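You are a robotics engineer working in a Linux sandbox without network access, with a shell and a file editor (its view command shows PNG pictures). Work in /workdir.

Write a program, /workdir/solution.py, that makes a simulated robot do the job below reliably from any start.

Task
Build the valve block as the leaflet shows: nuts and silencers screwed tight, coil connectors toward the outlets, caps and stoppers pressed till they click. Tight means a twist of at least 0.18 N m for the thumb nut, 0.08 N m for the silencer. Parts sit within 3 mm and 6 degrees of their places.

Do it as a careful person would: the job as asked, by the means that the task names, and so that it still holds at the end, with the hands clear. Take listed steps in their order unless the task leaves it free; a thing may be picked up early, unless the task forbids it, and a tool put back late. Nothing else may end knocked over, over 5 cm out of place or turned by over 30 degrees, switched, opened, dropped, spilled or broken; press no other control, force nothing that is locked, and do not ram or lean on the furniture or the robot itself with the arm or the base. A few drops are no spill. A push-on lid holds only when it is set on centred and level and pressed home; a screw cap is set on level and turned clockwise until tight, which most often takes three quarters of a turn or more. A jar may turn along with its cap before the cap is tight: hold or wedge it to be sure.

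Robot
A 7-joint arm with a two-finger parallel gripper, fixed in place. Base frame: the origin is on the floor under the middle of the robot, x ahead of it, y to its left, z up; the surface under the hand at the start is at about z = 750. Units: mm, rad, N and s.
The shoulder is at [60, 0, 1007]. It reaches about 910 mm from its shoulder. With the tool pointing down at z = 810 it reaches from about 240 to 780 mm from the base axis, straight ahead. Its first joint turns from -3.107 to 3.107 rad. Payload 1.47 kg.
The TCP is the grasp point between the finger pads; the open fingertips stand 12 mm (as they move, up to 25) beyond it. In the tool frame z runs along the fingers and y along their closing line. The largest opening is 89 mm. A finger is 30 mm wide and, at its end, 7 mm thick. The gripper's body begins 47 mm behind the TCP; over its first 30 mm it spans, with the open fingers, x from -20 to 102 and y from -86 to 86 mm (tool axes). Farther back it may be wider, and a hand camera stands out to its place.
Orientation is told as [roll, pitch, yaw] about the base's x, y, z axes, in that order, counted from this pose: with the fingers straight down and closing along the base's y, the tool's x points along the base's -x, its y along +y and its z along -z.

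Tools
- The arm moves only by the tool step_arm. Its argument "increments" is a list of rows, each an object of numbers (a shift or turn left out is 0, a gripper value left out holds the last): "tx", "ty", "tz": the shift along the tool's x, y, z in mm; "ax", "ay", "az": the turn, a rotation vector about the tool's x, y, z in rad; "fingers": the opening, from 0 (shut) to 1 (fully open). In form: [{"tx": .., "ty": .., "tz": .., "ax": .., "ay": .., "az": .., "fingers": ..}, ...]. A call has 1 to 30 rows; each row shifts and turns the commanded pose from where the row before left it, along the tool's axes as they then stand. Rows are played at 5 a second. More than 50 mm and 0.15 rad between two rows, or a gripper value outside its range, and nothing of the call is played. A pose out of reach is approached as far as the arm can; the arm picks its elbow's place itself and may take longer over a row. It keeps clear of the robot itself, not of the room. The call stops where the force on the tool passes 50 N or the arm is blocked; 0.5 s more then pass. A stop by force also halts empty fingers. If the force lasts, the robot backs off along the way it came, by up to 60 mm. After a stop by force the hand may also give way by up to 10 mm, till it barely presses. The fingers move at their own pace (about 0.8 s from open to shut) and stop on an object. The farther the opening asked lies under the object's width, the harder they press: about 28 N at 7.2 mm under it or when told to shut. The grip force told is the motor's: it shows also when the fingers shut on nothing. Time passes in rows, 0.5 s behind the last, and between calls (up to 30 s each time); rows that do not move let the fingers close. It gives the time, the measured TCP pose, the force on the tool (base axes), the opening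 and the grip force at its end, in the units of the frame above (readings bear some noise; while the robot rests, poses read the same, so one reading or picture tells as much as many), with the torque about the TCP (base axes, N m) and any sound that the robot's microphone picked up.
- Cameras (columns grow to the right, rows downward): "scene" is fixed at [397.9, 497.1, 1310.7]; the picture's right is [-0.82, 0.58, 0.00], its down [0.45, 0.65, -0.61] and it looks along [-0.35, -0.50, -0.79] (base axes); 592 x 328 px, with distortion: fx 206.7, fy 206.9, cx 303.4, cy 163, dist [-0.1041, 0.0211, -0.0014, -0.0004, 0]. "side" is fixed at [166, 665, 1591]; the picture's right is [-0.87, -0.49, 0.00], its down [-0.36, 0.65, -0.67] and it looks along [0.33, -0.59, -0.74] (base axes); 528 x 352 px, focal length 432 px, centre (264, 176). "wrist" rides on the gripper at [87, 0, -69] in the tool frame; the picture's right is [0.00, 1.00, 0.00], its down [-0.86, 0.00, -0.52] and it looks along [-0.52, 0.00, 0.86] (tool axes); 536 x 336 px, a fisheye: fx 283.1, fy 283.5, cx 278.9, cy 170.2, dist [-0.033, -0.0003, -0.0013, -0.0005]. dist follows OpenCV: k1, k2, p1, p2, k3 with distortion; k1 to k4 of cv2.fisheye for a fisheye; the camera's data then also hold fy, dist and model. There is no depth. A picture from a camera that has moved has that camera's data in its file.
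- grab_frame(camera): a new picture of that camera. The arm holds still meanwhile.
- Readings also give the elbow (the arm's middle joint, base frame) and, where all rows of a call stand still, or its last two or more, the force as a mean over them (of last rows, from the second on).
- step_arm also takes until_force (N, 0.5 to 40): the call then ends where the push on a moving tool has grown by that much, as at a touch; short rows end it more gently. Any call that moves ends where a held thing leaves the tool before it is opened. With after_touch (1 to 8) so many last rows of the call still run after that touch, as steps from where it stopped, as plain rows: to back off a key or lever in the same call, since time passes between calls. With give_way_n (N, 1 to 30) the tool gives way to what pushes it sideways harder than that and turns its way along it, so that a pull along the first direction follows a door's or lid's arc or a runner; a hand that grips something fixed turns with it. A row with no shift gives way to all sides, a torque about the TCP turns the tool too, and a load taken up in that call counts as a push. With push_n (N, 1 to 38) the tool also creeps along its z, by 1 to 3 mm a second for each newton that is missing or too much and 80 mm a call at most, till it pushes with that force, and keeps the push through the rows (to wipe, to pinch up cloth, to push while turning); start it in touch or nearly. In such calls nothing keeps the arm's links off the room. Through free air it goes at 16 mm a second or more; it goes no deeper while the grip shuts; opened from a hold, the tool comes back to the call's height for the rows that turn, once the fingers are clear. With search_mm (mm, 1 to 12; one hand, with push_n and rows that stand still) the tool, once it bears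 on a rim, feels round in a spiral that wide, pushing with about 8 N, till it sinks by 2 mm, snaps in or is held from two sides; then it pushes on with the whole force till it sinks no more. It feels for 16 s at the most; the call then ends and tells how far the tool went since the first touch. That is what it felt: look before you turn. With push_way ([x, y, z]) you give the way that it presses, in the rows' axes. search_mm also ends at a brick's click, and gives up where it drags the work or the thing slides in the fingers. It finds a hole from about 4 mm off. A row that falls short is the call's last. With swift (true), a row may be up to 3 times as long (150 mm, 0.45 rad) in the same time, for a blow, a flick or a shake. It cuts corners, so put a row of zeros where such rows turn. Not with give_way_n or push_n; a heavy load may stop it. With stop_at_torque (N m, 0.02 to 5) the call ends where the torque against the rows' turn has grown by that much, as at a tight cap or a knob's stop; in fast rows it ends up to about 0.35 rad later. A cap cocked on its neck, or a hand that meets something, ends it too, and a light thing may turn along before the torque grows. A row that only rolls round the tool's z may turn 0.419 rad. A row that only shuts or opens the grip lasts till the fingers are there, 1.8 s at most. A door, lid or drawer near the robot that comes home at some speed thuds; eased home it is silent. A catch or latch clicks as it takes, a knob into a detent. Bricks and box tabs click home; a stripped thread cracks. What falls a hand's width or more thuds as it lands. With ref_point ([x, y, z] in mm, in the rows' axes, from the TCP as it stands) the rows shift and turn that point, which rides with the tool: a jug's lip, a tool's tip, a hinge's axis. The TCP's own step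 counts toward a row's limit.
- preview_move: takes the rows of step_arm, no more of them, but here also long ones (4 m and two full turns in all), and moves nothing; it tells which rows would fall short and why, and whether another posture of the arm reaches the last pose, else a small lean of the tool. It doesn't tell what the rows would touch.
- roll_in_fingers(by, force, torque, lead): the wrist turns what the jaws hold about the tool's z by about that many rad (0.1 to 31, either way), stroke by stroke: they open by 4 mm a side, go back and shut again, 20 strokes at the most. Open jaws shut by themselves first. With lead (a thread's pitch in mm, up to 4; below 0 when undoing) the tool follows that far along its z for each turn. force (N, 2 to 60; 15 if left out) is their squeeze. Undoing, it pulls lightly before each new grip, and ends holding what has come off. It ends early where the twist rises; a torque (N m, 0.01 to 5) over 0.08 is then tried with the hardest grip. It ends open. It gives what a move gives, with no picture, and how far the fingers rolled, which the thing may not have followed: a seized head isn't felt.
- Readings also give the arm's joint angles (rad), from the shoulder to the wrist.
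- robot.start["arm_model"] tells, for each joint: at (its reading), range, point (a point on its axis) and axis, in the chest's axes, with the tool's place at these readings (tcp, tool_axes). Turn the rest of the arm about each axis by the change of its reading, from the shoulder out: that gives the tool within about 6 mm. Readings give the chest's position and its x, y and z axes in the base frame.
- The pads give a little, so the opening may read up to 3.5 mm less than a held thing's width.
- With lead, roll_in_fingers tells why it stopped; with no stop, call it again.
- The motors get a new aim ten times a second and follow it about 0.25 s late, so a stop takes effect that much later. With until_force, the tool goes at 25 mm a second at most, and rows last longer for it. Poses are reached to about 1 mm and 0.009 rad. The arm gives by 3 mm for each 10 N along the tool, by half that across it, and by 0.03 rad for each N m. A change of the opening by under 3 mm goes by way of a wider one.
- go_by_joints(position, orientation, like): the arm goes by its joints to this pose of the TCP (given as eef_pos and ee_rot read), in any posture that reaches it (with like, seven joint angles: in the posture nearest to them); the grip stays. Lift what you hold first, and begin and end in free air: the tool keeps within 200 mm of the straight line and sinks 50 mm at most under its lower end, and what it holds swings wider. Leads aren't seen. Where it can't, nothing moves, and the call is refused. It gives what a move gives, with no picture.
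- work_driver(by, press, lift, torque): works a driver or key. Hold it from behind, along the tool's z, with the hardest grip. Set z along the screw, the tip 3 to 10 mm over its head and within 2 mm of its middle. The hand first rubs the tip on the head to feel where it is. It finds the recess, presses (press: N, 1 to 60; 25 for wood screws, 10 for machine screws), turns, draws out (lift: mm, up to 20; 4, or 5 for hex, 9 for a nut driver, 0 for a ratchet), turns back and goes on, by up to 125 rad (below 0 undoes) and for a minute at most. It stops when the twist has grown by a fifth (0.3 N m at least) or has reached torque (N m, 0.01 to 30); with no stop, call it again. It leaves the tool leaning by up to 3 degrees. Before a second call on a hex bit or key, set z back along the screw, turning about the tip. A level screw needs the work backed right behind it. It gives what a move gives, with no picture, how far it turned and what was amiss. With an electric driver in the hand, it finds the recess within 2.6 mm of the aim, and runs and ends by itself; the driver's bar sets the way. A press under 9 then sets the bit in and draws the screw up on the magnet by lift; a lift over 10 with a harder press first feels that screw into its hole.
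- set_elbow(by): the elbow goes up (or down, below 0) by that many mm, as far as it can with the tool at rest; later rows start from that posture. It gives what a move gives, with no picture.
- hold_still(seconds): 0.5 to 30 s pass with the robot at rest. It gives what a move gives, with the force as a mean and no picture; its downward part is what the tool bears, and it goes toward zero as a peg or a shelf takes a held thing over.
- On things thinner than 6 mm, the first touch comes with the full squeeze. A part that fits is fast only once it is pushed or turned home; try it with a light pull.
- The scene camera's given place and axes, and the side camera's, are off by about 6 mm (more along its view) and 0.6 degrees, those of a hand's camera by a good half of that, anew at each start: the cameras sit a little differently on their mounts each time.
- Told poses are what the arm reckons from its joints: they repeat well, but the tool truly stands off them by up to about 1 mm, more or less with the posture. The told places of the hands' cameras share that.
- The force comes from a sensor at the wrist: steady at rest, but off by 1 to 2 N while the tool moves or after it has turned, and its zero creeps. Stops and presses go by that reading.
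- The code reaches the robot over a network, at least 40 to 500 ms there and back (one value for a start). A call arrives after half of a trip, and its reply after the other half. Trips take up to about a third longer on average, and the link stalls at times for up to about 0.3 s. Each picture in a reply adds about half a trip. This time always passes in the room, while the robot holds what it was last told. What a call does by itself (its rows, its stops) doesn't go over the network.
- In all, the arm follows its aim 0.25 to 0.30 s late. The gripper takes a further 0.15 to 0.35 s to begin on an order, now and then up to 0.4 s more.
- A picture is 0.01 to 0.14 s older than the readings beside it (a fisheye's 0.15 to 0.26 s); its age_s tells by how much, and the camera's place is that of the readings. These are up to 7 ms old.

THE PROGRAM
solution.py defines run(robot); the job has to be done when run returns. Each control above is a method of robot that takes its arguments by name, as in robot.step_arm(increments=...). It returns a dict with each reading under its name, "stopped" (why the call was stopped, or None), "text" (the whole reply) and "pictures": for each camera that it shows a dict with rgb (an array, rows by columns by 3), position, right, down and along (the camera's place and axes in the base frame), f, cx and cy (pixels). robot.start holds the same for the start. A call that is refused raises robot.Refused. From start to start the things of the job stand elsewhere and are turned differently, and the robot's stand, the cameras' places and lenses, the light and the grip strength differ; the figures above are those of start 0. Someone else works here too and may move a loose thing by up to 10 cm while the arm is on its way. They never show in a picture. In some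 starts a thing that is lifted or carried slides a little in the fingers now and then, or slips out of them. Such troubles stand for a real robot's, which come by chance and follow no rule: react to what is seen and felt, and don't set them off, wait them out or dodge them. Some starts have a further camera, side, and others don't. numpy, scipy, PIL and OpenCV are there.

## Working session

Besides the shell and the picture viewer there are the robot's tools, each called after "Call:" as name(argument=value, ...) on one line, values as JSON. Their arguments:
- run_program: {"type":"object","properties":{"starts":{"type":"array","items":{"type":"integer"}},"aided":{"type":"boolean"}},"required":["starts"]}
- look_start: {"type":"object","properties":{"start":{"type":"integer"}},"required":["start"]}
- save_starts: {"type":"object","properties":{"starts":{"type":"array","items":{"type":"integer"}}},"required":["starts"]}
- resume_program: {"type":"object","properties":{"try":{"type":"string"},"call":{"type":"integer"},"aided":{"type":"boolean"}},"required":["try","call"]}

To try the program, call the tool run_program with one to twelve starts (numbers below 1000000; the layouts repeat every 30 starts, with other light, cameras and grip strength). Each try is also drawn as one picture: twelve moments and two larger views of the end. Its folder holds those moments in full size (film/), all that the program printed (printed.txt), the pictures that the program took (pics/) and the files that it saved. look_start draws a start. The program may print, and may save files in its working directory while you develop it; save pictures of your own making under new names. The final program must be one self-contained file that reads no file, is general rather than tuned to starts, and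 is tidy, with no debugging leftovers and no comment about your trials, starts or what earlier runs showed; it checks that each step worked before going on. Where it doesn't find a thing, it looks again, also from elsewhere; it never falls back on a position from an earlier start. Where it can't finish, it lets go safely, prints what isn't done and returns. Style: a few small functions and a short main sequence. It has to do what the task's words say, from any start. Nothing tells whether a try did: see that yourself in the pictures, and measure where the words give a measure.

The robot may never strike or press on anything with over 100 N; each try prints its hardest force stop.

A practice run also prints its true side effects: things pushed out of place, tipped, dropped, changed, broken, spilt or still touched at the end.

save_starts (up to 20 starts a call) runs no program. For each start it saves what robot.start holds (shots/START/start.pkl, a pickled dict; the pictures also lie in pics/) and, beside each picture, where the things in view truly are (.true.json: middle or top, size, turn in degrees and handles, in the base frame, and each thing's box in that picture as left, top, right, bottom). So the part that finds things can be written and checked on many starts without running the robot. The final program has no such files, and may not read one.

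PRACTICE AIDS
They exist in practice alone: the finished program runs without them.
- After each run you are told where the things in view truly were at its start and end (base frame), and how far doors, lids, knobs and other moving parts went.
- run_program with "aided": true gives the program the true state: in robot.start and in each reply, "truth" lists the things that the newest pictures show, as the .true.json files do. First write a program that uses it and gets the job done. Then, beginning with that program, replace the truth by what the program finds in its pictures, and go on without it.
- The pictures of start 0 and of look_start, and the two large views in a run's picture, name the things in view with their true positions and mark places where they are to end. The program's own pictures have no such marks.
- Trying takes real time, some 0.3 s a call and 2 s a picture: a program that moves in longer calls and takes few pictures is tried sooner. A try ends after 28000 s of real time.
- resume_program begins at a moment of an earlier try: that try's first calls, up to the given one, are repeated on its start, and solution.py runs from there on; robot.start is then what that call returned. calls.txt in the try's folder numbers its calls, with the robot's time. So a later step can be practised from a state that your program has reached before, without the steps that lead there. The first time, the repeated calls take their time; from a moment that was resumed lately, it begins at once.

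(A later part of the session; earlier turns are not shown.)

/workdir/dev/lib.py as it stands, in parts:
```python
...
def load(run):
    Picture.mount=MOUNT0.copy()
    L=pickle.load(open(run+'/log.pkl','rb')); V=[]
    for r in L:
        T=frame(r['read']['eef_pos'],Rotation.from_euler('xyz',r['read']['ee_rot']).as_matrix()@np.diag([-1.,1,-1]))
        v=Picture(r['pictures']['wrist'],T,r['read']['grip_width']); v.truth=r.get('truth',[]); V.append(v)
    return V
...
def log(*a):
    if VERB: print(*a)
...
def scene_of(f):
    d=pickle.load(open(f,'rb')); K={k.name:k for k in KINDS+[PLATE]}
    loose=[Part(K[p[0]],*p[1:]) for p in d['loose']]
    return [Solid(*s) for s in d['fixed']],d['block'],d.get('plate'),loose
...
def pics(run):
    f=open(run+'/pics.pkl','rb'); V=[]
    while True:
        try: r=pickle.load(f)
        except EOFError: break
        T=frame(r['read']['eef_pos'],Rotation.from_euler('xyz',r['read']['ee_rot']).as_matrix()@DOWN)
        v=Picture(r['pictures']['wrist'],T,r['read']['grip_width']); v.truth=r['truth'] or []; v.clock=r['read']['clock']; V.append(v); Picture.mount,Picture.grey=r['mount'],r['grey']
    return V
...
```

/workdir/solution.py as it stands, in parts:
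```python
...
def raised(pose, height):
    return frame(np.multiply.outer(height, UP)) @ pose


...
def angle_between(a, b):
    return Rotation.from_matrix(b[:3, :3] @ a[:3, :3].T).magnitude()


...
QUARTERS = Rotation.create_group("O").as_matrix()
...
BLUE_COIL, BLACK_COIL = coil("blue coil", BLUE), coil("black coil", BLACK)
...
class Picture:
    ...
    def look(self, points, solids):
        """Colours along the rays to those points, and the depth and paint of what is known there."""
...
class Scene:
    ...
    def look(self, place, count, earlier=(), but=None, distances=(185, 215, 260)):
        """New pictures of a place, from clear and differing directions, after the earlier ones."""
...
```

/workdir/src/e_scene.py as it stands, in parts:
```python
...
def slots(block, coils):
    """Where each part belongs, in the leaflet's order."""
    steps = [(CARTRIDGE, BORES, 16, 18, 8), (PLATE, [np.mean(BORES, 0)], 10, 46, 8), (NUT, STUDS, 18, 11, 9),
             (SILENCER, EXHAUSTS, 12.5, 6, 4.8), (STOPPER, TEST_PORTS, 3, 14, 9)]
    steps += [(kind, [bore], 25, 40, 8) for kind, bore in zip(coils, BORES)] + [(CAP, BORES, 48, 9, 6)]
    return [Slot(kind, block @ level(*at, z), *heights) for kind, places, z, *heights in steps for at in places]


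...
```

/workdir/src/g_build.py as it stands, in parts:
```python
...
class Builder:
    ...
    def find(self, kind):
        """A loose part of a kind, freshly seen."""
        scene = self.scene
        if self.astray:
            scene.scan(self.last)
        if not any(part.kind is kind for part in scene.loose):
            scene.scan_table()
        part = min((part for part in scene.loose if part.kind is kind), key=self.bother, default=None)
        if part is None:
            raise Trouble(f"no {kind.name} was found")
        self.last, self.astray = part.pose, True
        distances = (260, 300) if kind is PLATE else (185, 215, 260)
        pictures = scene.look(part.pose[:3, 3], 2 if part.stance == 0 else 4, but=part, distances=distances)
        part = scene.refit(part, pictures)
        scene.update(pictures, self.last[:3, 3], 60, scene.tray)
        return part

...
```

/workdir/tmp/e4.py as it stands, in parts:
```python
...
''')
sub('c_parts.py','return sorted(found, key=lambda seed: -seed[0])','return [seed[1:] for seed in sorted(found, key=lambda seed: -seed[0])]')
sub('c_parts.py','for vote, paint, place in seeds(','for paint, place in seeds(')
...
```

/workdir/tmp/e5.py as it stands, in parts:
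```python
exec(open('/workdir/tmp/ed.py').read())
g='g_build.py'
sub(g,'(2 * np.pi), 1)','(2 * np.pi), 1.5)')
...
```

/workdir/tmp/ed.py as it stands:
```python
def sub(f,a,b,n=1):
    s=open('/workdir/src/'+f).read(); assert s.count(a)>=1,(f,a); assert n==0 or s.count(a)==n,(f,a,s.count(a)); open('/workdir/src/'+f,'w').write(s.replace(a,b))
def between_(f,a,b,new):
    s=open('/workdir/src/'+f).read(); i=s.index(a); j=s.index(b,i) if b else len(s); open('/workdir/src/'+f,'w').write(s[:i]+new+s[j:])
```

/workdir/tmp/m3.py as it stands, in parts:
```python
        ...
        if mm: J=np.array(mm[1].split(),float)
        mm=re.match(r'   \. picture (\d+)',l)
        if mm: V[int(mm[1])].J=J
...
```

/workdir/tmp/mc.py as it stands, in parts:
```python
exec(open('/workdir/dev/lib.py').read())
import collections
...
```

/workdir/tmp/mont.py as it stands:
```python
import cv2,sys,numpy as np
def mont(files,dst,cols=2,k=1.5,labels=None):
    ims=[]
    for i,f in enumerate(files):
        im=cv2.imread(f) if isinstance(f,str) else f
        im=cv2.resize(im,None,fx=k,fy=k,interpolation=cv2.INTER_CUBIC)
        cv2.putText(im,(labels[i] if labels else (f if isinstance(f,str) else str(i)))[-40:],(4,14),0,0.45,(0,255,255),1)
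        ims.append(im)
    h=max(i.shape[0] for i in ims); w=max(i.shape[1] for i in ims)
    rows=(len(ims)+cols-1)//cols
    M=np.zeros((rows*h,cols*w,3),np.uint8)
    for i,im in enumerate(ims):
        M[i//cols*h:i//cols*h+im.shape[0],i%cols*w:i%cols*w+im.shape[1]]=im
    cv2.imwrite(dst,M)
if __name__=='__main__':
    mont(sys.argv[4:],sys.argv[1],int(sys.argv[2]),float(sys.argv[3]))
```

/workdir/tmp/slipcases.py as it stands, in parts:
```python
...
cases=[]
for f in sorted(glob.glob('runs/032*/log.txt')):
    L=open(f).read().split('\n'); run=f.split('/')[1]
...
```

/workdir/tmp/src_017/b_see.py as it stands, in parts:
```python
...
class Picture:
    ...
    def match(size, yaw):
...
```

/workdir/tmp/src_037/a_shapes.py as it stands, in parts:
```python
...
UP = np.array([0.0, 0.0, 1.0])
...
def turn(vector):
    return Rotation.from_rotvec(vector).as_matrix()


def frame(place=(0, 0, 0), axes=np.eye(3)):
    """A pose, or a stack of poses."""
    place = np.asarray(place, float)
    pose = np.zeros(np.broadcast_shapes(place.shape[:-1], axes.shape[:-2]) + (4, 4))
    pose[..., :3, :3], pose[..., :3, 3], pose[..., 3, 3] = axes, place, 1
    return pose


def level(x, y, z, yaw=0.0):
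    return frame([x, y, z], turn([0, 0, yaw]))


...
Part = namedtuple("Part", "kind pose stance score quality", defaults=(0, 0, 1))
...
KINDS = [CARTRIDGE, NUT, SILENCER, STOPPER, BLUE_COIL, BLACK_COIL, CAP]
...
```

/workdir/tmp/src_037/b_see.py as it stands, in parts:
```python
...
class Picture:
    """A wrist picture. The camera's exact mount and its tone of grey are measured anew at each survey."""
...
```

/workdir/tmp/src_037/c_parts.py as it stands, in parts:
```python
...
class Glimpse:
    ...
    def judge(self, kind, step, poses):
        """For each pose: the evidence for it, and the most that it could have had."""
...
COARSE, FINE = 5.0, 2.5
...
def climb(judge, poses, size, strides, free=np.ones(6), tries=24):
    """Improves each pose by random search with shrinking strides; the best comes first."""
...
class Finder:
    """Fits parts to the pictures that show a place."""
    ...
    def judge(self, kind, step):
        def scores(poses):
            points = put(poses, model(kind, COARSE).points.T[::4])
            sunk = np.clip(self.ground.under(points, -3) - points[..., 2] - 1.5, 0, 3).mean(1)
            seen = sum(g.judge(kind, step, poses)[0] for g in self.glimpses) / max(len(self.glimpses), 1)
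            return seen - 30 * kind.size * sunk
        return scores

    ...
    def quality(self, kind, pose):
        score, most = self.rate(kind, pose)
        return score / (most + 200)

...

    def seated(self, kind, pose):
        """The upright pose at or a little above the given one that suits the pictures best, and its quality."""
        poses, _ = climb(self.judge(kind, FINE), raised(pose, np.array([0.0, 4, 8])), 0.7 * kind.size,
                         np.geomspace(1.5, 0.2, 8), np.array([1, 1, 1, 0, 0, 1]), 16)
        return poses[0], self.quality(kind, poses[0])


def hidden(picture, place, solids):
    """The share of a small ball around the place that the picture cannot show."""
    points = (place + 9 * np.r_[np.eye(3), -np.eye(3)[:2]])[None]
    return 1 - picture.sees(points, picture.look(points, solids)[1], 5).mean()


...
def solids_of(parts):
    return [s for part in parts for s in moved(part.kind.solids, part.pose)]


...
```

```bash
cd /workdir; cat > tmp/quarters.py <<'E'
exec(open('/workdir/dev/lib.py').read())
import re
K={k.name:k for k in KINDS}; Q=frame(axes=turn(np.outer(np.arange(4)*np.pi/2,UP)))
for run in sys.argv[1:]:
    V=pics(run); fixed,block,_,loose=scene_of(run+'/s0.pkl'); coils=[K[n] for n in pickle.load(open(run+'/s0.pkl','rb'))['coils']]
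    plan=slots(block,coils); L=open(run+'/log.txt').read().split('\n'); last=-1; since=0; out=[]; ref=[]; capped=False
    for l in L:
        m=re.match(r'   \. picture (\d+)',l)
        if m: last=int(m.group(1)); continue
        if 'SITS? cap' in l: capped=True
        m=re.match(r'\[(\d+)\] SITS\? (b\w+ coil).*TRUE noid coil \[(.*?)\] y(\S+)',l)
        if m:
            c=np.array(m.group(3).split(','),float); i=min(range(11,15),key=lambda i:abs(plan[i].pose[1,3]-c[1])); slot=plan[i]
            review=L[L.index(l)-1].startswith('[') and 'SITS?' in L[L.index(l)-1]
            P=V[last-(5 if review else 2):last+1]
            others=[Part(s.kind,s.pose) for j,s in enumerate(plan[:(19 if capped else 15) if review else i]) if j!=i]
            f=Finder(P,slot.pose[:3,3],fixed+solids_of(others),solid_ground=False)
            p,q=f.seated(slot.kind,slot.pose); s=f.judge(slot.kind,FINE)(p@Q)
            out.append(('R' if review else '')+f'{s[1:].max()/s[0]:.2f}')
        m=re.match(r'\[(\d+)\] refit (b\w+ coil) \[(.*?)\].* st 0 .*TRUE noid coil \[(.*?)\] y(\S+) t0',l)
        if m:
            c=np.array(m.group(3).split(),float); kind=K[m.group(2)]; pose=level(*c,np.radians(float(m.group(5))+90))
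            f=Finder(V[last-1:last+1],c,fixed); pose=climb(f.judge(kind,FINE),pose[None],0.7*kind.size,np.geomspace(1,0.2,6),np.array([1,1,0,0,0,1]),16)[0][0]
            s=f.judge(kind,FINE)(pose@Q); ref.append(f'{s[1:].max()/s[0]:.2f}'+(f'@{m.group(1)}' if s[1:].max()/s[0]>0.93 else ''))
    print(run,'fitted',*out); print('    loose',*ref,flush=True)
E
(python3 tmp/quarters.py runs/037_start1[2345]* > tmp/q1.txt 2>&1 &  python3 tmp/quarters.py runs/037_start1[67]* runs/037_start2* > tmp/q2.txt 2>&1; wait); cat tmp/q1.txt tmp/q2.txt
```

```text
runs/037_start123 fitted 0.86 0.77 0.88 0.76 R0.80 R0.51 R0.73 R0.45 R0.58 R0.28 R0.60 R0.00
    loose 0.82 0.74 0.74 0.76 0.74
runs/037_start130 fitted 0.91 0.76 0.88 0.76 R0.71 R0.55 R0.71 R0.44 0.78 0.42 0.75 R0.53 R0.39 R0.65 R0.14
    loose 0.93 0.82 0.86 0.97@1517 0.86 0.78
runs/037_start136 fitted 0.92 0.74 0.91 0.81 R0.68 R0.51 R0.66 R0.49 R0.50 R0.32 R0.56 R0.17
    loose 0.78 0.85 0.73 0.89 0.79
runs/037_start140 fitted 0.87 0.81 0.87 0.80 R0.71 R0.63 R0.77 R0.59 R0.53 R0.51 R0.59 R0.31
    loose 0.77 0.84 0.76 0.73 0.73
runs/037_start151 fitted 0.92 0.81 0.86 0.75 R0.74 R0.64 R0.76 R0.53 R0.56 R0.50 R0.66 R0.27
    loose 0.80 0.79 0.86 0.72 0.70 0.88 0.78 0.73
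runs/037_start163 fitted 0.92 0.80 0.92 0.77 R0.77 R0.59 R0.61 R0.60 R0.48 R0.35 R0.57 R0.18
    loose 0.85 0.80 0.79 0.76 0.82 0.85 0.77
runs/037_start165 fitted 0.90 0.79 0.88 0.73 R0.72 R0.46 R0.73 R0.43 R0.60 R0.26 R0.68 R-0.06
    loose 0.85 0.70 0.86 0.81
runs/037_start174 fitted 0.89 0.86 0.91 0.79 R0.78 R0.64 R0.66 R0.50 R0.54 R0.45 R0.69 R0.21
    loose 0.82 0.93@1634 0.91
runs/037_start224 fitted 0.89 0.66 0.81 0.75 0.87 0.70 R0.81 R0.58 R0.71 R0.48 R0.53 R0.30 R0.62 R0.02
    loose 0.88 0.83 0.89 0.91 0.94@1748
runs/037_start228 fitted 0.92 0.83 0.89 0.77 R0.73 R0.59 R0.72 R0.55 R0.56 R0.41 R0.67 R0.18
    loose 0.93 0.74 0.71 0.75
```

```bash
cd /workdir; python3 - <<'E'
exec(open('/workdir/tmp/ed.py').read())
between_('c_parts.py','    def seated(self','\n\ndef hidden','''    def seated(self, kind, pose):
        """The upright pose at or a little above the given one that suits the pictures best, and its quality."""
        judge = self.judge(kind, FINE)
        poses, _ = climb(judge, raised(pose, np.array([0.0, 4, 8])), 0.7 * kind.size,
                         np.geomspace(1.5, 0.2, 8), np.array([1, 1, 1, 0, 0, 1]), 16)
        poses = poses[0] @ frame(axes=QUARTERS[QUARTERS[:, 2, 2] > 0.5])
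        best = poses[judge(poses).argmax()]
        return best, self.quality(kind, best)
''')
sub('g_build.py','''        pictures = scene.look(part.pose[:3, 3], 2 if part.stance == 0 else 4, but=part, distances=distances)
''','''        plain = part.stance == 0 and kind not in (BLUE_COIL, BLACK_COIL)  # a coil may hide its connector
        pictures = scene.look(part.pose[:3, 3], 2 if plain else 4, but=part, distances=distances)
''')
E
python3 dev/build.py final; awk 'length>120{print FILENAME": "FNR": "length}' solution.py; python3 -m pyflakes solution.py 2>&1 | head; python3 dev/build.py; python3 - <<'E'
exec(open('/workdir/dev/lib.py').read())
print(QUARTERS[QUARTERS[:,2,2]>0.5].round()[:,0])
run='/workdir/runs/037_start130'; V=pics(run); fixed,block,_,_=scene_of(run+'/s0.pkl')
plan=slots(block,[BLUE_COIL,BLACK_COIL,BLUE_COIL,BLACK_COIL]); slot=plan[13]
f=Finder(V[147:150],slot.pose[:3,3],fixed+solids_of(Part(s.kind,s.pose) for s in plan[:13]),solid_ground=False)
for yaw in (0,np.pi/2,np.pi):
    p,q=f.seated(slot.kind,slot.pose@level(0,0,0,yaw)); print(yaw,np.degrees(angle_between(p,slot.pose)),q)
E
cp -r src tmp/src_038
```

```text
1635 lines
python3.13: No module named pyflakes
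1705 lines
[[-1.  0.  0.]
 [ 1.  0.  0.]
 [ 0. -1.  0.]
 [ 0.  1.  0.]]
0 0.004491151689949155 0.5401006064152957
1.5707963267948966 0.2882920598628753 0.5386023651643607
3.141592653589793 0.2629055155706058 0.527829355250764
```

Call:
run_program(starts=[234,235,236,237,238,239,240,241,242,243,244,245])

```text
start 234: the program ran to its end; ended at 1971 s after 972 calls; force stops 0; side effects: none; picture: runs/038_start234/film.png
truly, at the start (base frame, mm): valve cartridge middle [783.0, 265.0, 784.0], turned -169.0 degrees; solenoid coil middle [634.0, -161.0, 765.0], turned 66.0 degrees; valve cartridge middle [442.0, 162.0, 784.0], turned 141.0 degrees; solenoid coil middle [587.0, -272.0, 781.0], turned -32.0 degrees; valve cartridge middle [427.0, 46.0, 784.0], turned 76.0 degrees; solenoid coil middle [513.0, -228.0, 781.0], turned -170.0 degrees; valve cartridge middle [428.0, 308.0, 784.0], turned -174.0 degrees; solenoid coil middle [645.0, -432.0, 765.0], turned 0.0 degrees; retaining plate middle [667.0, 6.0, 769.0], turned -92.0 degrees; coil cap middle [505.0, -445.0, 757.0], turned 4.0 degrees; coil cap middle [467.0, -340.0, 757.0], turned 132.0 degrees; coil cap middle [443.0, -128.0, 757.0], turned 114.0 degrees; coil cap middle [471.0, -292.0, 757.0], turned -79.0 degrees; thumb nut middle [506.0, 339.0, 782.0], turned 50.0 degrees; silencer middle [436.0, 353.0, 768.0], turned 55.0 degrees; test port stopper middle [721.0, 214.0, 767.0], turned 114.0 degrees
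truly, at the end (base frame, mm): valve cartridge middle [566.0, 81.0, 798.0], turned 158.0 degrees; solenoid coil middle [560.0, -27.0, 807.0], turned -90.0 degrees; valve cartridge middle [566.0, -27.0, 798.0], turned 89.0 degrees; solenoid coil middle [561.0, -81.0, 807.0], turned -90.0 degrees; valve cartridge middle [566.0, -81.0, 798.0], turned -52.0 degrees; solenoid coil middle [560.0, 81.0, 807.0], turned -90.0 degrees; valve cartridge middle [566.0, 27.0, 798.0], turned 150.0 degrees; solenoid coil middle [560.0, 27.0, 807.0], turned -90.0 degrees; retaining plate middle [567.0, -1.0, 789.0], turned -90.0 degrees; coil cap middle [566.0, 80.0, 830.0], turned 57.0 degrees; coil cap middle [566.0, 27.0, 830.0], turned 170.0 degrees; coil cap middle [566.0, -81.0, 830.0], turned 54.0 degrees; coil cap middle [566.0, -27.0, 830.0], turned -41.0 degrees; thumb nut middle [566.0, 124.0, 800.0], turned -48.0 degrees; silencer middle [518.0, -108.0, 795.0], turned 68.0 degrees; test port stopper middle [518.0, 27.0, 785.0], turned 69.0 degrees
The valve block is built.

start 235: the program ran to its end; ended at 212 s after 113 calls; force stops 0; side effects: none; picture: runs/038_start235/film.png
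truly, at the start (base frame, mm): valve cartridge middle [575.0, 473.0, 784.0], turned 76.0 degrees; solenoid coil middle [449.0, -95.0, 765.0], turned 65.0 degrees; valve cartridge middle [745.0, 312.0, 784.0], turned 39.0 degrees; solenoid coil middle [404.0, -188.0, 771.0], turned -135.0 degrees; valve cartridge middle [631.0, 193.0, 784.0], turned -32.0 degrees; solenoid coil middle [579.0, -158.0, 781.0], turned -89.0 degrees; valve cartridge middle [355.0, 271.0, 784.0], turned 51.0 degrees; solenoid coil middle [739.0, -218.0, 765.0], turned 54.0 degrees; retaining plate middle [696.0, 14.0, 769.0], turned -110.0 degrees; coil cap middle [699.0, -378.0, 757.0], turned -81.0 degrees; coil cap middle [469.0, -18.0, 757.0], turned 42.0 degrees; coil cap middle [526.0, -138.0, 757.0], turned -115.0 degrees; coil cap middle [515.0, -419.0, 757.0], turned 124.0 degrees; thumb nut middle [526.0, 423.0, 782.0], turned -113.0 degrees; silencer middle [498.0, 207.0, 759.0], turned -82.0 degrees; test port stopper middle [484.0, 117.0, 767.0], turned -126.0 degrees
truly, at the end (base frame, mm): valve cartridge middle [575.0, 473.0, 784.0], turned 76.0 degrees; solenoid coil middle [449.0, -95.0, 765.0], turned 65.0 degrees; valve cartridge middle [745.0, 312.0, 784.0], turned 39.0 degrees; solenoid coil middle [404.0, -188.0, 771.0], turned -135.0 degrees; valve cartridge middle [631.0, 193.0, 784.0], turned -32.0 degrees; solenoid coil middle [579.0, -158.0, 781.0], turned -89.0 degrees; valve cartridge middle [355.0, 271.0, 784.0], turned 51.0 degrees; solenoid coil middle [739.0, -218.0, 765.0], turned 54.0 degrees; retaining plate middle [696.0, 14.0, 769.0], turned -110.0 degrees; coil cap middle [699.0, -378.0, 757.0], turned -81.0 degrees; coil cap middle [469.0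, -18.0, 757.0], turned 42.0 degrees; coil cap middle [526.0, -138.0, 757.0], turned -115.0 degrees; coil cap middle [515.0, -419.0, 757.0], turned 124.0 degrees; thumb nut middle [526.0, 423.0, 782.0], turned -113.0 degrees; silencer middle [498.0, 207.0, 759.0], turned -82.0 degrees; test port stopper middle [484.0, 117.0, 767.0], turned -126.0 degrees
Not done, because the leaflet could not be read. Left to fit: everything.

start 236: the program ran to its end; ended at 1552 s after 725 calls; force stops 0; side effects: none; picture: runs/038_start236/film.png
truly, at the start (base frame, mm): valve cartridge middle [438.0, -170.0, 784.0], turned 176.0 degrees; solenoid coil middle [712.0, -541.0, 765.0], turned 0.0 degrees; valve cartridge middle [357.0, 63.0, 784.0], turned -21.0 degrees; solenoid coil middle [730.0, -224.0, 765.0], turned 3.0 degrees; valve cartridge middle [730.0, -100.0, 784.0], turned -28.0 degrees; solenoid coil middle [593.0, -587.0, 781.0], turned 140.0 degrees; valve cartridge middle [376.0, -205.0, 784.0], turned 19.0 degrees; solenoid coil middle [441.0, -384.0, 765.0], turned 84.0 degrees; retaining plate middle [660.0, -200.0, 769.0], turned -90.0 degrees; coil cap middle [672.0, -486.0, 773.0], turned -132.0 degrees; coil cap middle [562.0, -436.0, 773.0], turned 58.0 degrees; coil cap middle [544.0, -656.0, 757.0], turned -177.0 degrees; coil cap middle [543.0, -375.0, 757.0], turned -43.0 degrees; thumb nut middle [548.0, 75.0, 782.0], turned -90.0 degrees; silencer middle [432.0, 64.0, 768.0], turned -42.0 degrees; test port stopper middle [436.0, -93.0, 767.0], turned 92.0 degrees
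truly, at the end (base frame, mm): valve cartridge middle [566.0, -281.0, 798.0], turned 124.0 degrees; solenoid coil middle [561.0, -227.0, 807.0], turned -90.0 degrees; valve cartridge middle [566.0, -119.0, 798.0], turned -44.0 degrees; solenoid coil middle [561.0, -173.0, 807.0], turned -90.0 degrees; valve cartridge middle [566.0, -173.0, 798.0], turned -58.0 degrees; solenoid coil middle [561.0, -119.0, 807.0], turned -90.0 degrees; valve cartridge middle [566.0, -227.0, 798.0], turned -4.0 degrees; solenoid coil middle [560.0, -281.0, 807.0], turned -90.0 degrees; retaining plate middle [567.0, -201.0, 789.0], turned -90.0 degrees; coil cap middle [566.0, -173.0, 830.0], turned -113.0 degrees; coil cap middle [566.0, -227.0, 830.0], turned 35.0 degrees; coil cap middle [566.0, -119.0, 830.0], turned -91.0 degrees; coil cap middle [566.0, -281.0, 830.0], turned -163.0 degrees; thumb nut middle [566.0, -324.0, 800.0], turned -20.0 degrees; silencer middle [518.0, -92.0, 795.0], turned 3.0 degrees; test port stopper middle [518.0, -227.0, 785.0], turned -147.0 degrees
The valve block is built.

start 237: the program ran to its end; ended at 1717 s after 904 calls; force stops 0; side effects: none; picture: runs/038_start237/film.png
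truly, at the start (base frame, mm): valve cartridge middle [718.0, 343.0, 784.0], turned -143.0 degrees; solenoid coil middle [432.0, -15.0, 765.0], turned 137.0 degrees; valve cartridge middle [728.0, 410.0, 784.0], turned 40.0 degrees; solenoid coil middle [603.0, -344.0, 765.0], turned 54.0 degrees; valve cartridge middle [419.0, 254.0, 784.0], turned 180.0 degrees; solenoid coil middle [708.0, -202.0, 765.0], turned -10.0 degrees; valve cartridge middle [738.0, 251.0, 784.0], turned -110.0 degrees; solenoid coil middle [595.0, -69.0, 765.0], turned -92.0 degrees; retaining plate middle [660.0, 100.0, 769.0], turned -90.0 degrees; coil cap middle [596.0, -142.0, 773.0], turned 169.0 degrees; coil cap middle [556.0, -287.0, 773.0], turned -62.0 degrees; coil cap middle [483.0, -347.0, 757.0], turned -92.0 degrees; coil cap middle [707.0, -250.0, 757.0], turned 30.0 degrees; thumb nut middle [512.0, 323.0, 782.0], turned 95.0 degrees; silencer middle [622.0, 265.0, 768.0], turned -48.0 degrees; test port stopper middle [420.0, 213.0, 767.0], turned -15.0 degrees
truly, at the end (base frame, mm): valve cartridge middle [566.0, 127.0, 798.0], turned 131.0 degrees; solenoid coil middle [560.0, 73.0, 807.0], turned -90.0 degrees; valve cartridge middle [566.0, 181.0, 798.0], turned -39.0 degrees; solenoid coil middle [560.0, 127.0, 807.0], turned 90.0 degrees; valve cartridge middle [566.0, 19.0, 798.0], turned 67.0 degrees; solenoid coil middle [560.0, 180.0, 807.0], turned -90.0 degrees; valve cartridge middle [567.0, 73.0, 798.0], turned 126.0 degrees; solenoid coil middle [560.0, 19.0, 807.0], turned -90.0 degrees; retaining plate middle [567.0, 100.0, 789.0], turned -90.0 degrees; coil cap middle [566.0, 19.0, 830.0], turned 94.0 degrees; coil cap middle [566.0, 127.0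, 830.0], turned -17.0 degrees; coil cap middle [566.0, 181.0, 830.0], turned -29.0 degrees; coil cap middle [567.0, 73.0, 830.0], turned 38.0 degrees; thumb nut middle [566.0, -24.0, 800.0], turned -46.0 degrees; silencer middle [518.0, 208.0, 795.0], turned 19.0 degrees; test port stopper middle [518.0, 73.0, 785.0], turned -165.0 degrees
The valve block is built.

start 238: the program ran to its end; ended at 1936 s after 782 calls; force stops 0; side effects: none; picture: runs/038_start238/film.png
truly, at the start (base frame, mm): valve cartridge middle [810.0, 194.0, 784.0], turned -161.0 degrees; solenoid coil middle [550.0, -433.0, 765.0], turned 69.0 degrees; valve cartridge middle [490.0, 170.0, 784.0], turned 155.0 degrees; solenoid coil middle [512.0, -355.0, 765.0], turned -39.0 degrees; valve cartridge middle [490.0, 284.0, 784.0], turned 136.0 degrees; solenoid coil middle [557.0, -267.0, 781.0], turned 4.0 degrees; valve cartridge middle [491.0, 35.0, 784.0], turned -107.0 degrees; solenoid coil middle [503.0, -175.0, 765.0], turned -66.0 degrees; retaining plate middle [710.0, 0.0, 769.0], turned -90.0 degrees; coil cap middle [763.0, -321.0, 757.0], turned 23.0 degrees; coil cap middle [758.0, -199.0, 757.0], turned -155.0 degrees; coil cap middle [618.0, -436.0, 757.0], turned -12.0 degrees; coil cap middle [670.0, -320.0, 773.0], turned -14.0 degrees; thumb nut middle [633.0, 319.0, 782.0], turned -132.0 degrees; silencer middle [655.0, 62.0, 768.0], turned -148.0 degrees; test port stopper middle [545.0, 432.0, 767.0], turned 155.0 degrees
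truly, at the end (base frame, mm): valve cartridge middle [616.0, 27.0, 798.0], turned -157.0 degrees; solenoid coil middle [611.0, 81.0, 807.0], turned -90.0 degrees; valve cartridge middle [616.0, -27.0, 798.0], turned 178.0 degrees; solenoid coil middle [610.0, 27.0, 807.0], turned -90.0 degrees; valve cartridge middle [617.0, 81.0, 798.0], turned 106.0 degrees; solenoid coil middle [610.0, -27.0, 807.0], turned -90.0 degrees; valve cartridge middle [616.0, -81.0, 798.0], turned 134.0 degrees; solenoid coil middle [611.0, -81.0, 807.0], turned -90.0 degrees; retaining plate middle [616.0, 1.0, 789.0], turned -90.0 degrees; coil cap middle [616.0, 27.0, 830.0], turned 42.0 degrees; coil cap middle [616.0, -81.0, 830.0], turned 126.0 degrees; coil cap middle [617.0, 81.0, 830.0], turned 171.0 degrees; coil cap middle [616.0, -27.0, 830.0], turned 38.0 degrees; thumb nut middle [616.0, -124.0, 800.0], turned 38.0 degrees; silencer middle [568.0, -108.0, 795.0], turned -163.0 degrees; test port stopper middle [568.0, 27.0, 785.0], turned 95.0 degrees
The valve block is built.

start 239: the program ran to its end; ended at 1504 s after 744 calls; force stops 0; side effects: none; picture: runs/038_start239/film.png
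truly, at the start (base frame, mm): valve cartridge middle [417.0, 392.0, 784.0], turned -10.0 degrees; solenoid coil middle [720.0, -174.0, 765.0], turned -174.0 degrees; valve cartridge middle [421.0, 497.0, 784.0], turned 139.0 degrees; solenoid coil middle [541.0, -166.0, 781.0], turned -1.0 degrees; valve cartridge middle [327.0, 452.0, 784.0], turned 83.0 degrees; solenoid coil middle [590.0, -235.0, 765.0], turned -25.0 degrees; valve cartridge middle [728.0, 497.0, 784.0], turned 150.0 degrees; solenoid coil middle [467.0, -99.0, 765.0], turned -176.0 degrees; retaining plate middle [655.0, 215.0, 769.0], turned -89.0 degrees; coil cap middle [721.0, -124.0, 757.0], turned -106.0 degrees; coil cap middle [535.0, -10.0, 773.0], turned -19.0 degrees; coil cap middle [665.0, -187.0, 773.0], turned 19.0 degrees; coil cap middle [701.0, 22.0, 757.0], turned -22.0 degrees; thumb nut middle [579.0, 517.0, 782.0], turned 41.0 degrees; silencer middle [614.0, 288.0, 768.0], turned 119.0 degrees; test port stopper middle [717.0, 276.0, 767.0], turned 92.0 degrees
truly, at the end (base frame, mm): valve cartridge middle [566.0, 119.0, 798.0], turned -153.0 degrees; solenoid coil middle [560.0, 173.0, 807.0], turned -91.0 degrees; valve cartridge middle [566.0, 173.0, 798.0], turned 109.0 degrees; solenoid coil middle [560.0, 227.0, 807.0], turned -90.0 degrees; valve cartridge middle [566.0, 281.0, 798.0], turned 121.0 degrees; solenoid coil middle [560.0, 281.0, 807.0], turned -90.0 degrees; valve cartridge middle [566.0, 227.0, 798.0], turned 148.0 degrees; solenoid coil middle [560.0, 118.0, 807.0], turned -88.0 degrees; retaining plate middle [566.0, 200.0, 789.0], turned -90.0 degrees; coil cap middle [566.0, 227.0, 830.0], turned -46.0 degrees; coil cap middle [566.0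, 119.0, 830.0], turned -72.0 degrees; coil cap middle [566.0, 281.0, 830.0], turned 64.0 degrees; coil cap middle [566.0, 173.0, 830.0], turned -29.0 degrees; thumb nut middle [566.0, 324.0, 800.0], turned -172.0 degrees; silencer middle [518.0, 92.0, 795.0], turned 141.0 degrees; test port stopper middle [518.0, 173.0, 785.0], turned 145.0 degrees
The valve block is built.

start 240: the program ran to its end; ended at 1808 s after 818 calls; force stops 0; side effects: none; picture: runs/038_start240/film.png
truly, at the start (base frame, mm): valve cartridge middle [739.0, 156.0, 784.0], turned 25.0 degrees; solenoid coil middle [467.0, -18.0, 765.0], turned 116.0 degrees; valve cartridge middle [490.0, 300.0, 789.0], turned -97.0 degrees; solenoid coil middle [607.0, -321.0, 781.0], turned 50.0 degrees; valve cartridge middle [546.0, 454.0, 784.0], turned -108.0 degrees; solenoid coil middle [467.0, -108.0, 765.0], turned 156.0 degrees; valve cartridge middle [787.0, 384.0, 784.0], turned 79.0 degrees; solenoid coil middle [537.0, -233.0, 781.0], turned 16.0 degrees; retaining plate middle [651.0, 5.0, 769.0], turned -98.0 degrees; coil cap middle [647.0, -176.0, 757.0], turned 167.0 degrees; coil cap middle [606.0, -211.0, 773.0], turned -64.0 degrees; coil cap middle [629.0, -389.0, 773.0], turned -1.0 degrees; coil cap middle [487.0, -452.0, 757.0], turned 32.0 degrees; thumb nut middle [621.0, 369.0, 782.0], turned 75.0 degrees; silencer middle [722.0, 262.0, 759.0], turned -61.0 degrees; test port stopper middle [444.0, 335.0, 767.0], turned 28.0 degrees
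truly, at the end (base frame, mm): valve cartridge middle [566.0, -81.0, 798.0], turned -65.0 degrees; solenoid coil middle [561.0, -27.0, 807.0], turned -90.0 degrees; valve cartridge middle [566.0, -27.0, 798.0], turned -65.0 degrees; solenoid coil middle [560.0, 27.0, 807.0], turned -90.0 degrees; valve cartridge middle [566.0, 80.0, 798.0], turned -168.0 degrees; solenoid coil middle [560.0, 81.0, 807.0], turned -90.0 degrees; valve cartridge middle [566.0, 27.0, 798.0], turned 76.0 degrees; solenoid coil middle [560.0, -81.0, 807.0], turned -90.0 degrees; retaining plate middle [566.0, -1.0, 789.0], turned -90.0 degrees; coil cap middle [566.0, -81.0, 830.0], turned -95.0 degrees; coil cap middle [566.0, -27.0, 830.0], turned -42.0 degrees; coil cap middle [566.0, 27.0, 830.0], turned 58.0 degrees; coil cap middle [566.0, 80.0, 830.0], turned 86.0 degrees; thumb nut middle [566.0, 124.0, 800.0], turned -49.0 degrees; silencer middle [518.0, -108.0, 795.0], turned -63.0 degrees; test port stopper middle [518.0, -27.0, 785.0], turned 43.0 degrees
The valve block is built.

start 241: the program ran to its end; ended at 1885 s after 802 calls; force stops 0; side effects: none; picture: runs/038_start241/film.png
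truly, at the start (base frame, mm): valve cartridge middle [713.0, 239.0, 784.0], turned 47.0 degrees; solenoid coil middle [585.0, -163.0, 778.0], turned -72.0 degrees; valve cartridge middle [550.0, 469.0, 784.0], turned -35.0 degrees; solenoid coil middle [722.0, -283.0, 765.0], turned -44.0 degrees; valve cartridge middle [628.0, 497.0, 784.0], turned -125.0 degrees; solenoid coil middle [489.0, -449.0, 765.0], turned 128.0 degrees; valve cartridge middle [430.0, 230.0, 784.0], turned -131.0 degrees; solenoid coil middle [584.0, -436.0, 765.0], turned -107.0 degrees; retaining plate middle [660.0, 0.0, 769.0], turned -90.0 degrees; coil cap middle [459.0, -281.0, 757.0], turned 59.0 degrees; coil cap middle [550.0, -279.0, 773.0], turned -112.0 degrees; coil cap middle [605.0, -32.0, 757.0], turned -162.0 degrees; coil cap middle [427.0, -207.0, 757.0], turned -80.0 degrees; thumb nut middle [536.0, 312.0, 782.0], turned 7.0 degrees; silencer middle [730.0, 114.0, 768.0], turned -140.0 degrees; test port stopper middle [429.0, 147.0, 767.0], turned 95.0 degrees
truly, at the end (base frame, mm): valve cartridge middle [566.0, -27.0, 798.0], turned 12.0 degrees; solenoid coil middle [560.0, -27.0, 807.0], turned -90.0 degrees; valve cartridge middle [566.0, 27.0, 798.0], turned -105.0 degrees; solenoid coil middle [560.0, -81.0, 807.0], turned -90.0 degrees; valve cartridge middle [566.0, 81.0, 798.0], turned 143.0 degrees; solenoid coil middle [560.0, 81.0, 807.0], turned -90.0 degrees; valve cartridge middle [566.0, -81.0, 798.0], turned -149.0 degrees; solenoid coil middle [560.0, 27.0, 807.0], turned -90.0 degrees; retaining plate middle [566.0, 0.0, 789.0], turned -90.0 degrees; coil cap middle [566.0, 81.0, 830.0], turned 2.0 degrees; coil cap middle [566.0,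 27.0, 830.0], turned -82.0 degrees; coil cap middle [566.0, -81.0, 830.0], turned -169.0 degrees; coil cap middle [566.0, -27.0, 830.0], turned -102.0 degrees; thumb nut middle [566.0, 124.0, 800.0], turned 6.0 degrees; silencer middle [518.0, 108.0, 795.0], turned -62.0 degrees; test port stopper middle [518.0, -27.0, 785.0], turned 50.0 degrees
The valve block is built.

start 242: the program ran to its end; ended at 1607 s after 763 calls; force stops 0; side effects: none; picture: runs/038_start242/film.png
truly, at the start (base frame, mm): valve cartridge middle [769.0, 331.0, 784.0], turned 72.0 degrees; solenoid coil middle [487.0, -186.0, 765.0], turned -172.0 degrees; valve cartridge middle [446.0, 136.0, 784.0], turned 146.0 degrees; solenoid coil middle [485.0, -314.0, 765.0], turned -102.0 degrees; valve cartridge middle [557.0, 213.0, 774.0], turned -6.0 degrees; solenoid coil middle [524.0, -79.0, 765.0], turned 153.0 degrees; valve cartridge middle [519.0, 292.0, 784.0], turned -159.0 degrees; solenoid coil middle [779.0, -247.0, 765.0], turned -174.0 degrees; retaining plate middle [710.0, 50.0, 769.0], turned -90.0 degrees; coil cap middle [759.0, -20.0, 757.0], turned -36.0 degrees; coil cap middle [757.0, -352.0, 757.0], turned -180.0 degrees; coil cap middle [720.0, -385.0, 757.0], turned -103.0 degrees; coil cap middle [662.0, -294.0, 773.0], turned 135.0 degrees; thumb nut middle [589.0, 434.0, 782.0], turned 175.0 degrees; silencer middle [554.0, 485.0, 768.0], turned 35.0 degrees; test port stopper middle [499.0, 396.0, 767.0], turned -91.0 degrees
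truly, at the end (base frame, mm): valve cartridge middle [616.0, 130.0, 798.0], turned 78.0 degrees; solenoid coil middle [611.0, 131.0, 807.0], turned -90.0 degrees; valve cartridge middle [616.0, -31.0, 798.0], turned 20.0 degrees; solenoid coil middle [611.0, 77.0, 807.0], turned -90.0 degrees; valve cartridge middle [616.0, 23.0, 798.0], turned 61.0 degrees; solenoid coil middle [610.0, 23.0, 807.0], turned -90.0 degrees; valve cartridge middle [616.0, 77.0, 798.0], turned -114.0 degrees; solenoid coil middle [610.0, -31.0, 807.0], turned -90.0 degrees; retaining plate middle [616.0, 50.0, 789.0], turned -90.0 degrees; coil cap middle [616.0, -31.0, 830.0], turned -43.0 degrees; coil cap middle [616.0, 77.0, 830.0], turned -124.0 degrees; coil cap middle [616.0, 130.0, 830.0], turned -45.0 degrees; coil cap middle [616.0, 23.0, 830.0], turned -171.0 degrees; thumb nut middle [616.0, 174.0, 800.0], turned 11.0 degrees; silencer middle [568.0, 158.0, 795.0], turned 99.0 degrees; test port stopper middle [568.0, 77.0, 785.0], turned -121.0 degrees
The valve block is built.

start 243: the program ran to its end; ended at 1704 s after 802 calls; force stops 0; side effects: none; picture: runs/038_start243/film.png
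truly, at the start (base frame, mm): valve cartridge middle [553.0, 163.0, 774.0], turned -174.0 degrees; solenoid coil middle [498.0, -114.0, 765.0], turned 150.0 degrees; valve cartridge middle [483.0, 150.0, 784.0], turned 126.0 degrees; solenoid coil middle [765.0, -101.0, 765.0], turned 162.0 degrees; valve cartridge middle [829.0, 310.0, 784.0], turned 106.0 degrees; solenoid coil middle [624.0, -431.0, 765.0], turned 93.0 degrees; valve cartridge middle [768.0, 381.0, 784.0], turned 133.0 degrees; solenoid coil middle [643.0, -271.0, 781.0], turned 124.0 degrees; retaining plate middle [697.0, 27.0, 769.0], turned -84.0 degrees; coil cap middle [495.0, -266.0, 757.0], turned 54.0 degrees; coil cap middle [516.0, -360.0, 757.0], turned 59.0 degrees; coil cap middle [630.0, -172.0, 760.0], turned 29.0 degrees; coil cap middle [653.0, -349.0, 773.0], turned -169.0 degrees; thumb nut middle [622.0, 333.0, 782.0], turned 144.0 degrees; silencer middle [583.0, 424.0, 768.0], turned 38.0 degrees; test port stopper middle [774.0, 182.0, 767.0], turned 110.0 degrees
truly, at the end (base frame, mm): valve cartridge middle [616.0, -81.0, 798.0], turned -89.0 degrees; solenoid coil middle [610.0, -27.0, 807.0], turned -90.0 degrees; valve cartridge middle [616.0, -27.0, 798.0], turned 172.0 degrees; solenoid coil middle [610.0, -81.0, 807.0], turned -90.0 degrees; valve cartridge middle [616.0, 27.0, 798.0], turned 58.0 degrees; solenoid coil middle [610.0, 81.0, 807.0], turned -90.0 degrees; valve cartridge middle [616.0, 81.0, 798.0], turned 106.0 degrees; solenoid coil middle [610.0, 27.0, 807.0], turned -90.0 degrees; retaining plate middle [616.0, 0.0, 789.0], turned -90.0 degrees; coil cap middle [616.0, -27.0, 830.0], turned 85.0 degrees; coil cap middle [616.0, 81.0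, 830.0], turned 59.0 degrees; coil cap middle [616.0, -81.0, 830.0], turned 29.0 degrees; coil cap middle [616.0, 27.0, 830.0], turned 10.0 degrees; thumb nut middle [616.0, 124.0, 800.0], turned -16.0 degrees; silencer middle [568.0, 108.0, 795.0], turned 135.0 degrees; test port stopper middle [568.0, 27.0, 785.0], turned 38.0 degrees
The valve block is built.

start 244: the program ran to its end; ended at 1560 s after 752 calls; force stops 0; side effects: none; picture: runs/038_start244/film.png
truly, at the start (base frame, mm): valve cartridge middle [757.0, 125.0, 784.0], turned 86.0 degrees; solenoid coil middle [450.0, -244.0, 765.0], turned 40.0 degrees; valve cartridge middle [736.0, 179.0, 784.0], turned -65.0 degrees; solenoid coil middle [610.0, -366.0, 767.0], turned 144.0 degrees; valve cartridge middle [671.0, 284.0, 784.0], turned 37.0 degrees; solenoid coil middle [618.0, -634.0, 765.0], turned -130.0 degrees; valve cartridge middle [439.0, -32.0, 784.0], turned 86.0 degrees; solenoid coil middle [444.0, -320.0, 765.0], turned 19.0 degrees; retaining plate middle [664.0, -208.0, 769.0], turned -94.0 degrees; coil cap middle [681.0, -380.0, 757.0], turned -93.0 degrees; coil cap middle [555.0, -521.0, 773.0], turned 144.0 degrees; coil cap middle [491.0, -572.0, 773.0], turned -156.0 degrees; coil cap middle [654.0, -435.0, 773.0], turned 30.0 degrees; thumb nut middle [559.0, 200.0, 782.0], turned -7.0 degrees; silencer middle [627.0, -29.0, 768.0], turned 110.0 degrees; test port stopper middle [713.0, -9.0, 767.0], turned 117.0 degrees
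truly, at the end (base frame, mm): valve cartridge middle [566.0, -227.0, 798.0], turned -4.0 degrees; solenoid coil middle [560.0, -227.0, 807.0], turned -90.0 degrees; valve cartridge middle [566.0, -173.0, 798.0], turned -148.0 degrees; solenoid coil middle [560.0, -281.0, 807.0], turned -90.0 degrees; valve cartridge middle [566.0, -119.0, 798.0], turned -31.0 degrees; solenoid coil middle [560.0, -119.0, 807.0], turned -90.0 degrees; valve cartridge middle [566.0, -281.0, 798.0], turned -49.0 degrees; solenoid coil middle [560.0, -173.0, 807.0], turned -90.0 degrees; retaining plate middle [566.0, -201.0, 789.0], turned -90.0 degrees; coil cap middle [566.0, -281.0, 830.0], turned -178.0 degrees; coil cap middle [566.0, -173.0, 830.0], turned -156.0 degrees; coil cap middle [566.0, -119.0, 830.0], turned -34.0 degrees; coil cap middle [566.0, -227.0, 830.0], turned -27.0 degrees; thumb nut middle [566.0, -76.0, 800.0], turned 169.0 degrees; silencer middle [518.0, -308.0, 795.0], turned 135.0 degrees; test port stopper middle [518.0, -173.0, 785.0], turned 50.0 degrees
The valve block is built.

start 245: the program ran to its end; ended at 1568 s after 727 calls; force stops 0; side effects: none; picture: runs/038_start245/film.png
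truly, at the start (base frame, mm): valve cartridge middle [504.0, 569.0, 784.0], turned 146.0 degrees; solenoid coil middle [496.0, -352.0, 765.0], turned 109.0 degrees; valve cartridge middle [716.0, 435.0, 784.0], turned -8.0 degrees; solenoid coil middle [619.0, -234.0, 781.0], turned 23.0 degrees; valve cartridge middle [454.0, 438.0, 784.0], turned -37.0 degrees; solenoid coil middle [433.0, -132.0, 765.0], turned -137.0 degrees; valve cartridge middle [739.0, 26.0, 784.0], turned -92.0 degrees; solenoid coil middle [510.0, -244.0, 781.0], turned -175.0 degrees; retaining plate middle [660.0, 100.0, 769.0], turned -90.0 degrees; coil cap middle [607.0, -8.0, 757.0], turned 51.0 degrees; coil cap middle [590.0, -99.0, 773.0], turned 105.0 degrees; coil cap middle [458.0, -29.0, 757.0], turned -2.0 degrees; coil cap middle [716.0, -199.0, 757.0], turned -110.0 degrees; thumb nut middle [527.0, 373.0, 782.0], turned 108.0 degrees; silencer middle [731.0, 313.0, 768.0], turned -64.0 degrees; test port stopper middle [376.0, 246.0, 767.0], turned 3.0 degrees
truly, at the end (base frame, mm): valve cartridge middle [566.0, 181.0, 798.0], turned 103.0 degrees; solenoid coil middle [560.0, 181.0, 807.0], turned -90.0 degrees; valve cartridge middle [566.0, 127.0, 798.0], turned -87.0 degrees; solenoid coil middle [560.0, 19.0, 807.0], turned -90.0 degrees; valve cartridge middle [566.0, 73.0, 798.0], turned -75.0 degrees; solenoid coil middle [560.0, 73.0, 807.0], turned -90.0 degrees; valve cartridge middle [566.0, 19.0, 798.0], turned -139.0 degrees; solenoid coil middle [560.0, 127.0, 807.0], turned -90.0 degrees; retaining plate middle [566.0, 100.0, 789.0], turned -90.0 degrees; coil cap middle [566.0, 19.0, 830.0], turned 51.0 degrees; coil cap middle [566.0, 127.0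, 830.0], turned 120.0 degrees; coil cap middle [566.0, 73.0, 830.0], turned -47.0 degrees; coil cap middle [566.0, 181.0, 830.0], turned -41.0 degrees; thumb nut middle [566.0, 224.0, 800.0], turned -35.0 degrees; silencer middle [518.0, -8.0, 795.0], turned -48.0 degrees; test port stopper middle [518.0, 73.0, 785.0], turned -57.0 degrees
The valve block is built.
```

```bash
cd /workdir; for d in runs/038*; do echo "== $d $(cat $d/printed.txt | head -2)"; grep -h "TROUBLE" $d/log.txt | cut -c1-90 | sed 's/TROUBLE //' | tr '\n' ';'; echo; done; python3 tmp/slips.py 'runs/038*/log.txt' | cut -c1-200
```

```text
== runs/038_start234 The valve block is built.
[637] a thumb nut was moved;[1178] the fingers do not hold the stopper;
== runs/038_start235 Not done, because the leaflet could not be read. Left to fit: everything.

== runs/038_start236 The valve block is built.

== runs/038_start237 The valve block is built.
[741] the fingers do not hold the silencer;[756] redo False False;[1305] the fingers do not hold the blue coil;[1318] redo False False;[1364] the fingers do not hold the blue coil;[1382] redo False False;
== runs/038_start238 The valve block is built.

== runs/038_start239 The valve block is built.
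[1038] a blue coil was moved;
== runs/038_start240 The valve block is built.
[1287] redo True True;
== runs/038_start241 The valve block is built.
[102] the fingers do not hold the cartridge;[120] redo False False;[949] the silencer did not go in;[1789] a cap was moved;
== runs/038_start242 The valve block is built.

== runs/038_start243 The valve block is built.
[1554] the fingers do not hold the cap;[1569] redo False False;
== runs/038_start244 The valve block is built.

== runs/038_start245 The valve block is built.
[1230] a blue coil was moved;
038_start234 stopper    w 16.0 lean -0. dt 4 row  - from [452. -78. 792.] at [453. -78. 823.] len   1 -> [468. -84. 758.] st 1 along   -1 side  -17
038_start237 silencer   w 18.0 lean -0. dt 7 row 17 from [411. 331. 793.] at [493.  74. 837.] len 269 -> [435. 191. 759.] st 1 along -129 side  -20
038_start237 blue coil  w 30.0 lean -0. dt 6 row  9 from [ 598. -340.  790.] at [ 593. -250.  833.] len  90 -> [ 559. -366.  765.] st 2 along -114 side   40
038_start237 blue coil  w 30.0 lean -30 dt 4 row  - from [ 560. -380.  783.] at [ 559. -380.  822.] len   0 -> [ 555. -379.  765.] st 0 along    5 side   -0
038_start241 cartridge  w 12.0 lean -0. dt 7 row  8 from [430. 230. 818.] at [464. 153. 891.] len  84 -> [431. 230. 784.] st 0 along  -83 side    1
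038_start243 cap        w 21.0 lean 0.0 dt 7 row 13 from [ 652. -349.  794.] at [616.  17. 890.] len 368 -> [661. -49. 757.] st 0 along  -70 side  -38
```

```bash
cd /workdir; grep -v "seed\|^   \." runs/038_start235/log.txt | cut -c1-200; grep -h "coil reading" runs/03[278]*/log.txt runs/02[0-9]*/log.txt | cut -d' ' -f4- | tr '\n' ' '; python3 - <<'E'
exec(open('/workdir/dev/lib.py').read())
V=pics('/workdir/runs/038_start235'); print(len(V),Picture.grey)
ims=[cv2.resize(V[i].rgb[...,::-1],None,fx=1.5,fy=1.5,interpolation=cv2.INTER_CUBIC) for i in (11,23,35,0)]
cv2.imwrite('/workdir/tmp/l235.png',np.vstack([np.hstack(ims[:2]),np.hstack(ims[2:])]))
E
```

```text
[37] straighten [-0.5  0.4  1.   1.8 -0.2  1.3 -2.5]
[47] block [544.81  49.8  782.  ] -0.0 0.951
[47] slab [579.85 349.92 774.  ] -0.0 0.91
[47] slab [ 529.98 -257.54  766.  ] 0.042 0.93
[47] leaflet [790.26 220.59 751.97] [-0.01 -1.18 -0.03] 0.77
[47] plate [695.32  14.29 772.12] [ 0.    0.   -0.35] 0.94
[76] coil reading [ 0.26 -0.06   nan   nan]
[117] block [544.92  49.83 782.  ] -0.001 0.952
[117] slab [580.12 349.62 774.  ] -0.0 0.99
[117] slab [ 530.21 -257.61  766.  ] 0.043 0.94
[117] leaflet [790.3  221.49 752.32] [ 0.   -1.1  -0.03] 0.81
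[117] plate [695.33  13.96 772.08] [ 0.    0.   -0.35] 0.94
[146] coil reading [ 0.33 -0.06   nan   nan]
[187] block [544.88  49.84 782.  ] -0.0 0.967
[187] slab [580.09 349.95 774.  ] -0.001 0.98
[187] slab [ 530.21 -257.4   766.  ] 0.043 0.95
[187] leaflet [787.87 122.09 751.42] [ 0.   -1.07 -0.03] 0.73
[187] plate [695.35  14.24 772.18] [ 0.    0.   -0.35] 0.93
[210] coil reading [  nan  0.24 -0.04  0.26]
[212] cpu 70.263
[ 0.33 -0.05  0.3  -0.05] [ 0.3  -0.06  0.33 -0.06] [ 0.21 -0.1   0.24 -0.09] [ 0.27 -0.09  0.26 -0.09] [ 0.23 -0.11  0.23 -0.1 ] [ 0.27 -0.05  0.34 -0.06] [ 0.28 -0.08  0.3  -0.08] [ 0.26 -0.06  0.35 -0.05] [ 0.27 -0.08  0.25 -0.08] [  nan  0.18 -0.1   0.11] [ 0.28 -0.11  0.23 -0.12] [ 0.23 -0.11  0.24 -0.1 ] [ 0.32 -0.07  0.26 -0.08] [ 0.26 -0.08  0.27 -0.07] [ 0.25 -0.09  0.23 -0.09] [ 0.26 -0.06  0.26 -0.06] [ 0.3  -0.05  0.28 -0.05] [ 0.29 -0.07  0.34 -0.07] [0.04  nan 0.01  nan] [-0.04  0.14 -0.05   nan] [ 0.25 -0.06  0.34 -0.06] [ 0.25 -0.08  0.24 -0.07] [-0.08  0.18 -0.08   nan] [ 0.27 -0.09  0.25 -0.09] [ 0.22 -0.1   0.24 -0.09] [ 0.28 -0.08  0.31 -0.09] [-0.07  0.19 -0.08   nan] [-0.07  0.23 -0.08   nan] [ 0.21 -0.09  0.22 -0.09] [ 0.26 -0.06   nan   nan] [ 0.33 -0.06   nan   nan] [  nan  0.24 -0.04  0.26] [ 0.34 -0.06  0.32 -0.06] [ 0.28 -0.06  0.34 -0.06] [  nan  0.27 -0.03  0.25] [ 0.31 -0.05  0.36 -0.06] [ 0.28 -0.08  0.25 -0.07] [ 0.26 -0.08  0.33 -0.07] [ 0.25 -0.09  0.3  -0.09] [ 0.22 -0.09  0.3  -0.08] [ 0.26 -0.07  0.26 -0.08] [-0.08  0.33 -0.08   nan] [ 0.29 -0.07  0.28 -0.07] [ 0.33 -0.09  0.2  -0.1 ] [ 0.25 -0.06  0.26 -0.07] [ 0.25 -0.08  0.24 -0.08] [ 0.24 -0.01  0.25 -0.04] [ 0.25 -0.04  0.29 -0.04] [ 0.27 -0.08  0.25 -0.08] [ 0.33 -0.08  0.26 -0.09] [-0.08  0.2  -0.08   nan] [ 0.26 -0.1   0.28 -0.09] [ 0.32 -0.07  0.3  -0.08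] [ 0.29 -0.07  0.26 -0.07] [ 0.23 -0.1   0.25 -0.09] [ 0.25 -0.06  0.25 -0.06] [ 0.37 -0.07  0.26 -0.07] [ 0.37 -0.07  0.26 -0.08] [ 0.29 -0.08  0.24 -0.08] [ 0.29 -0.06  0.34 -0.06] [ 0.35 -0.05  0.31 -0.05] [ 0.32 -0.08  0.34 -0.08] [ 0.26 -0.08  0.24 -0.08] 36 [-0.03  0.07  5.1 ]
```

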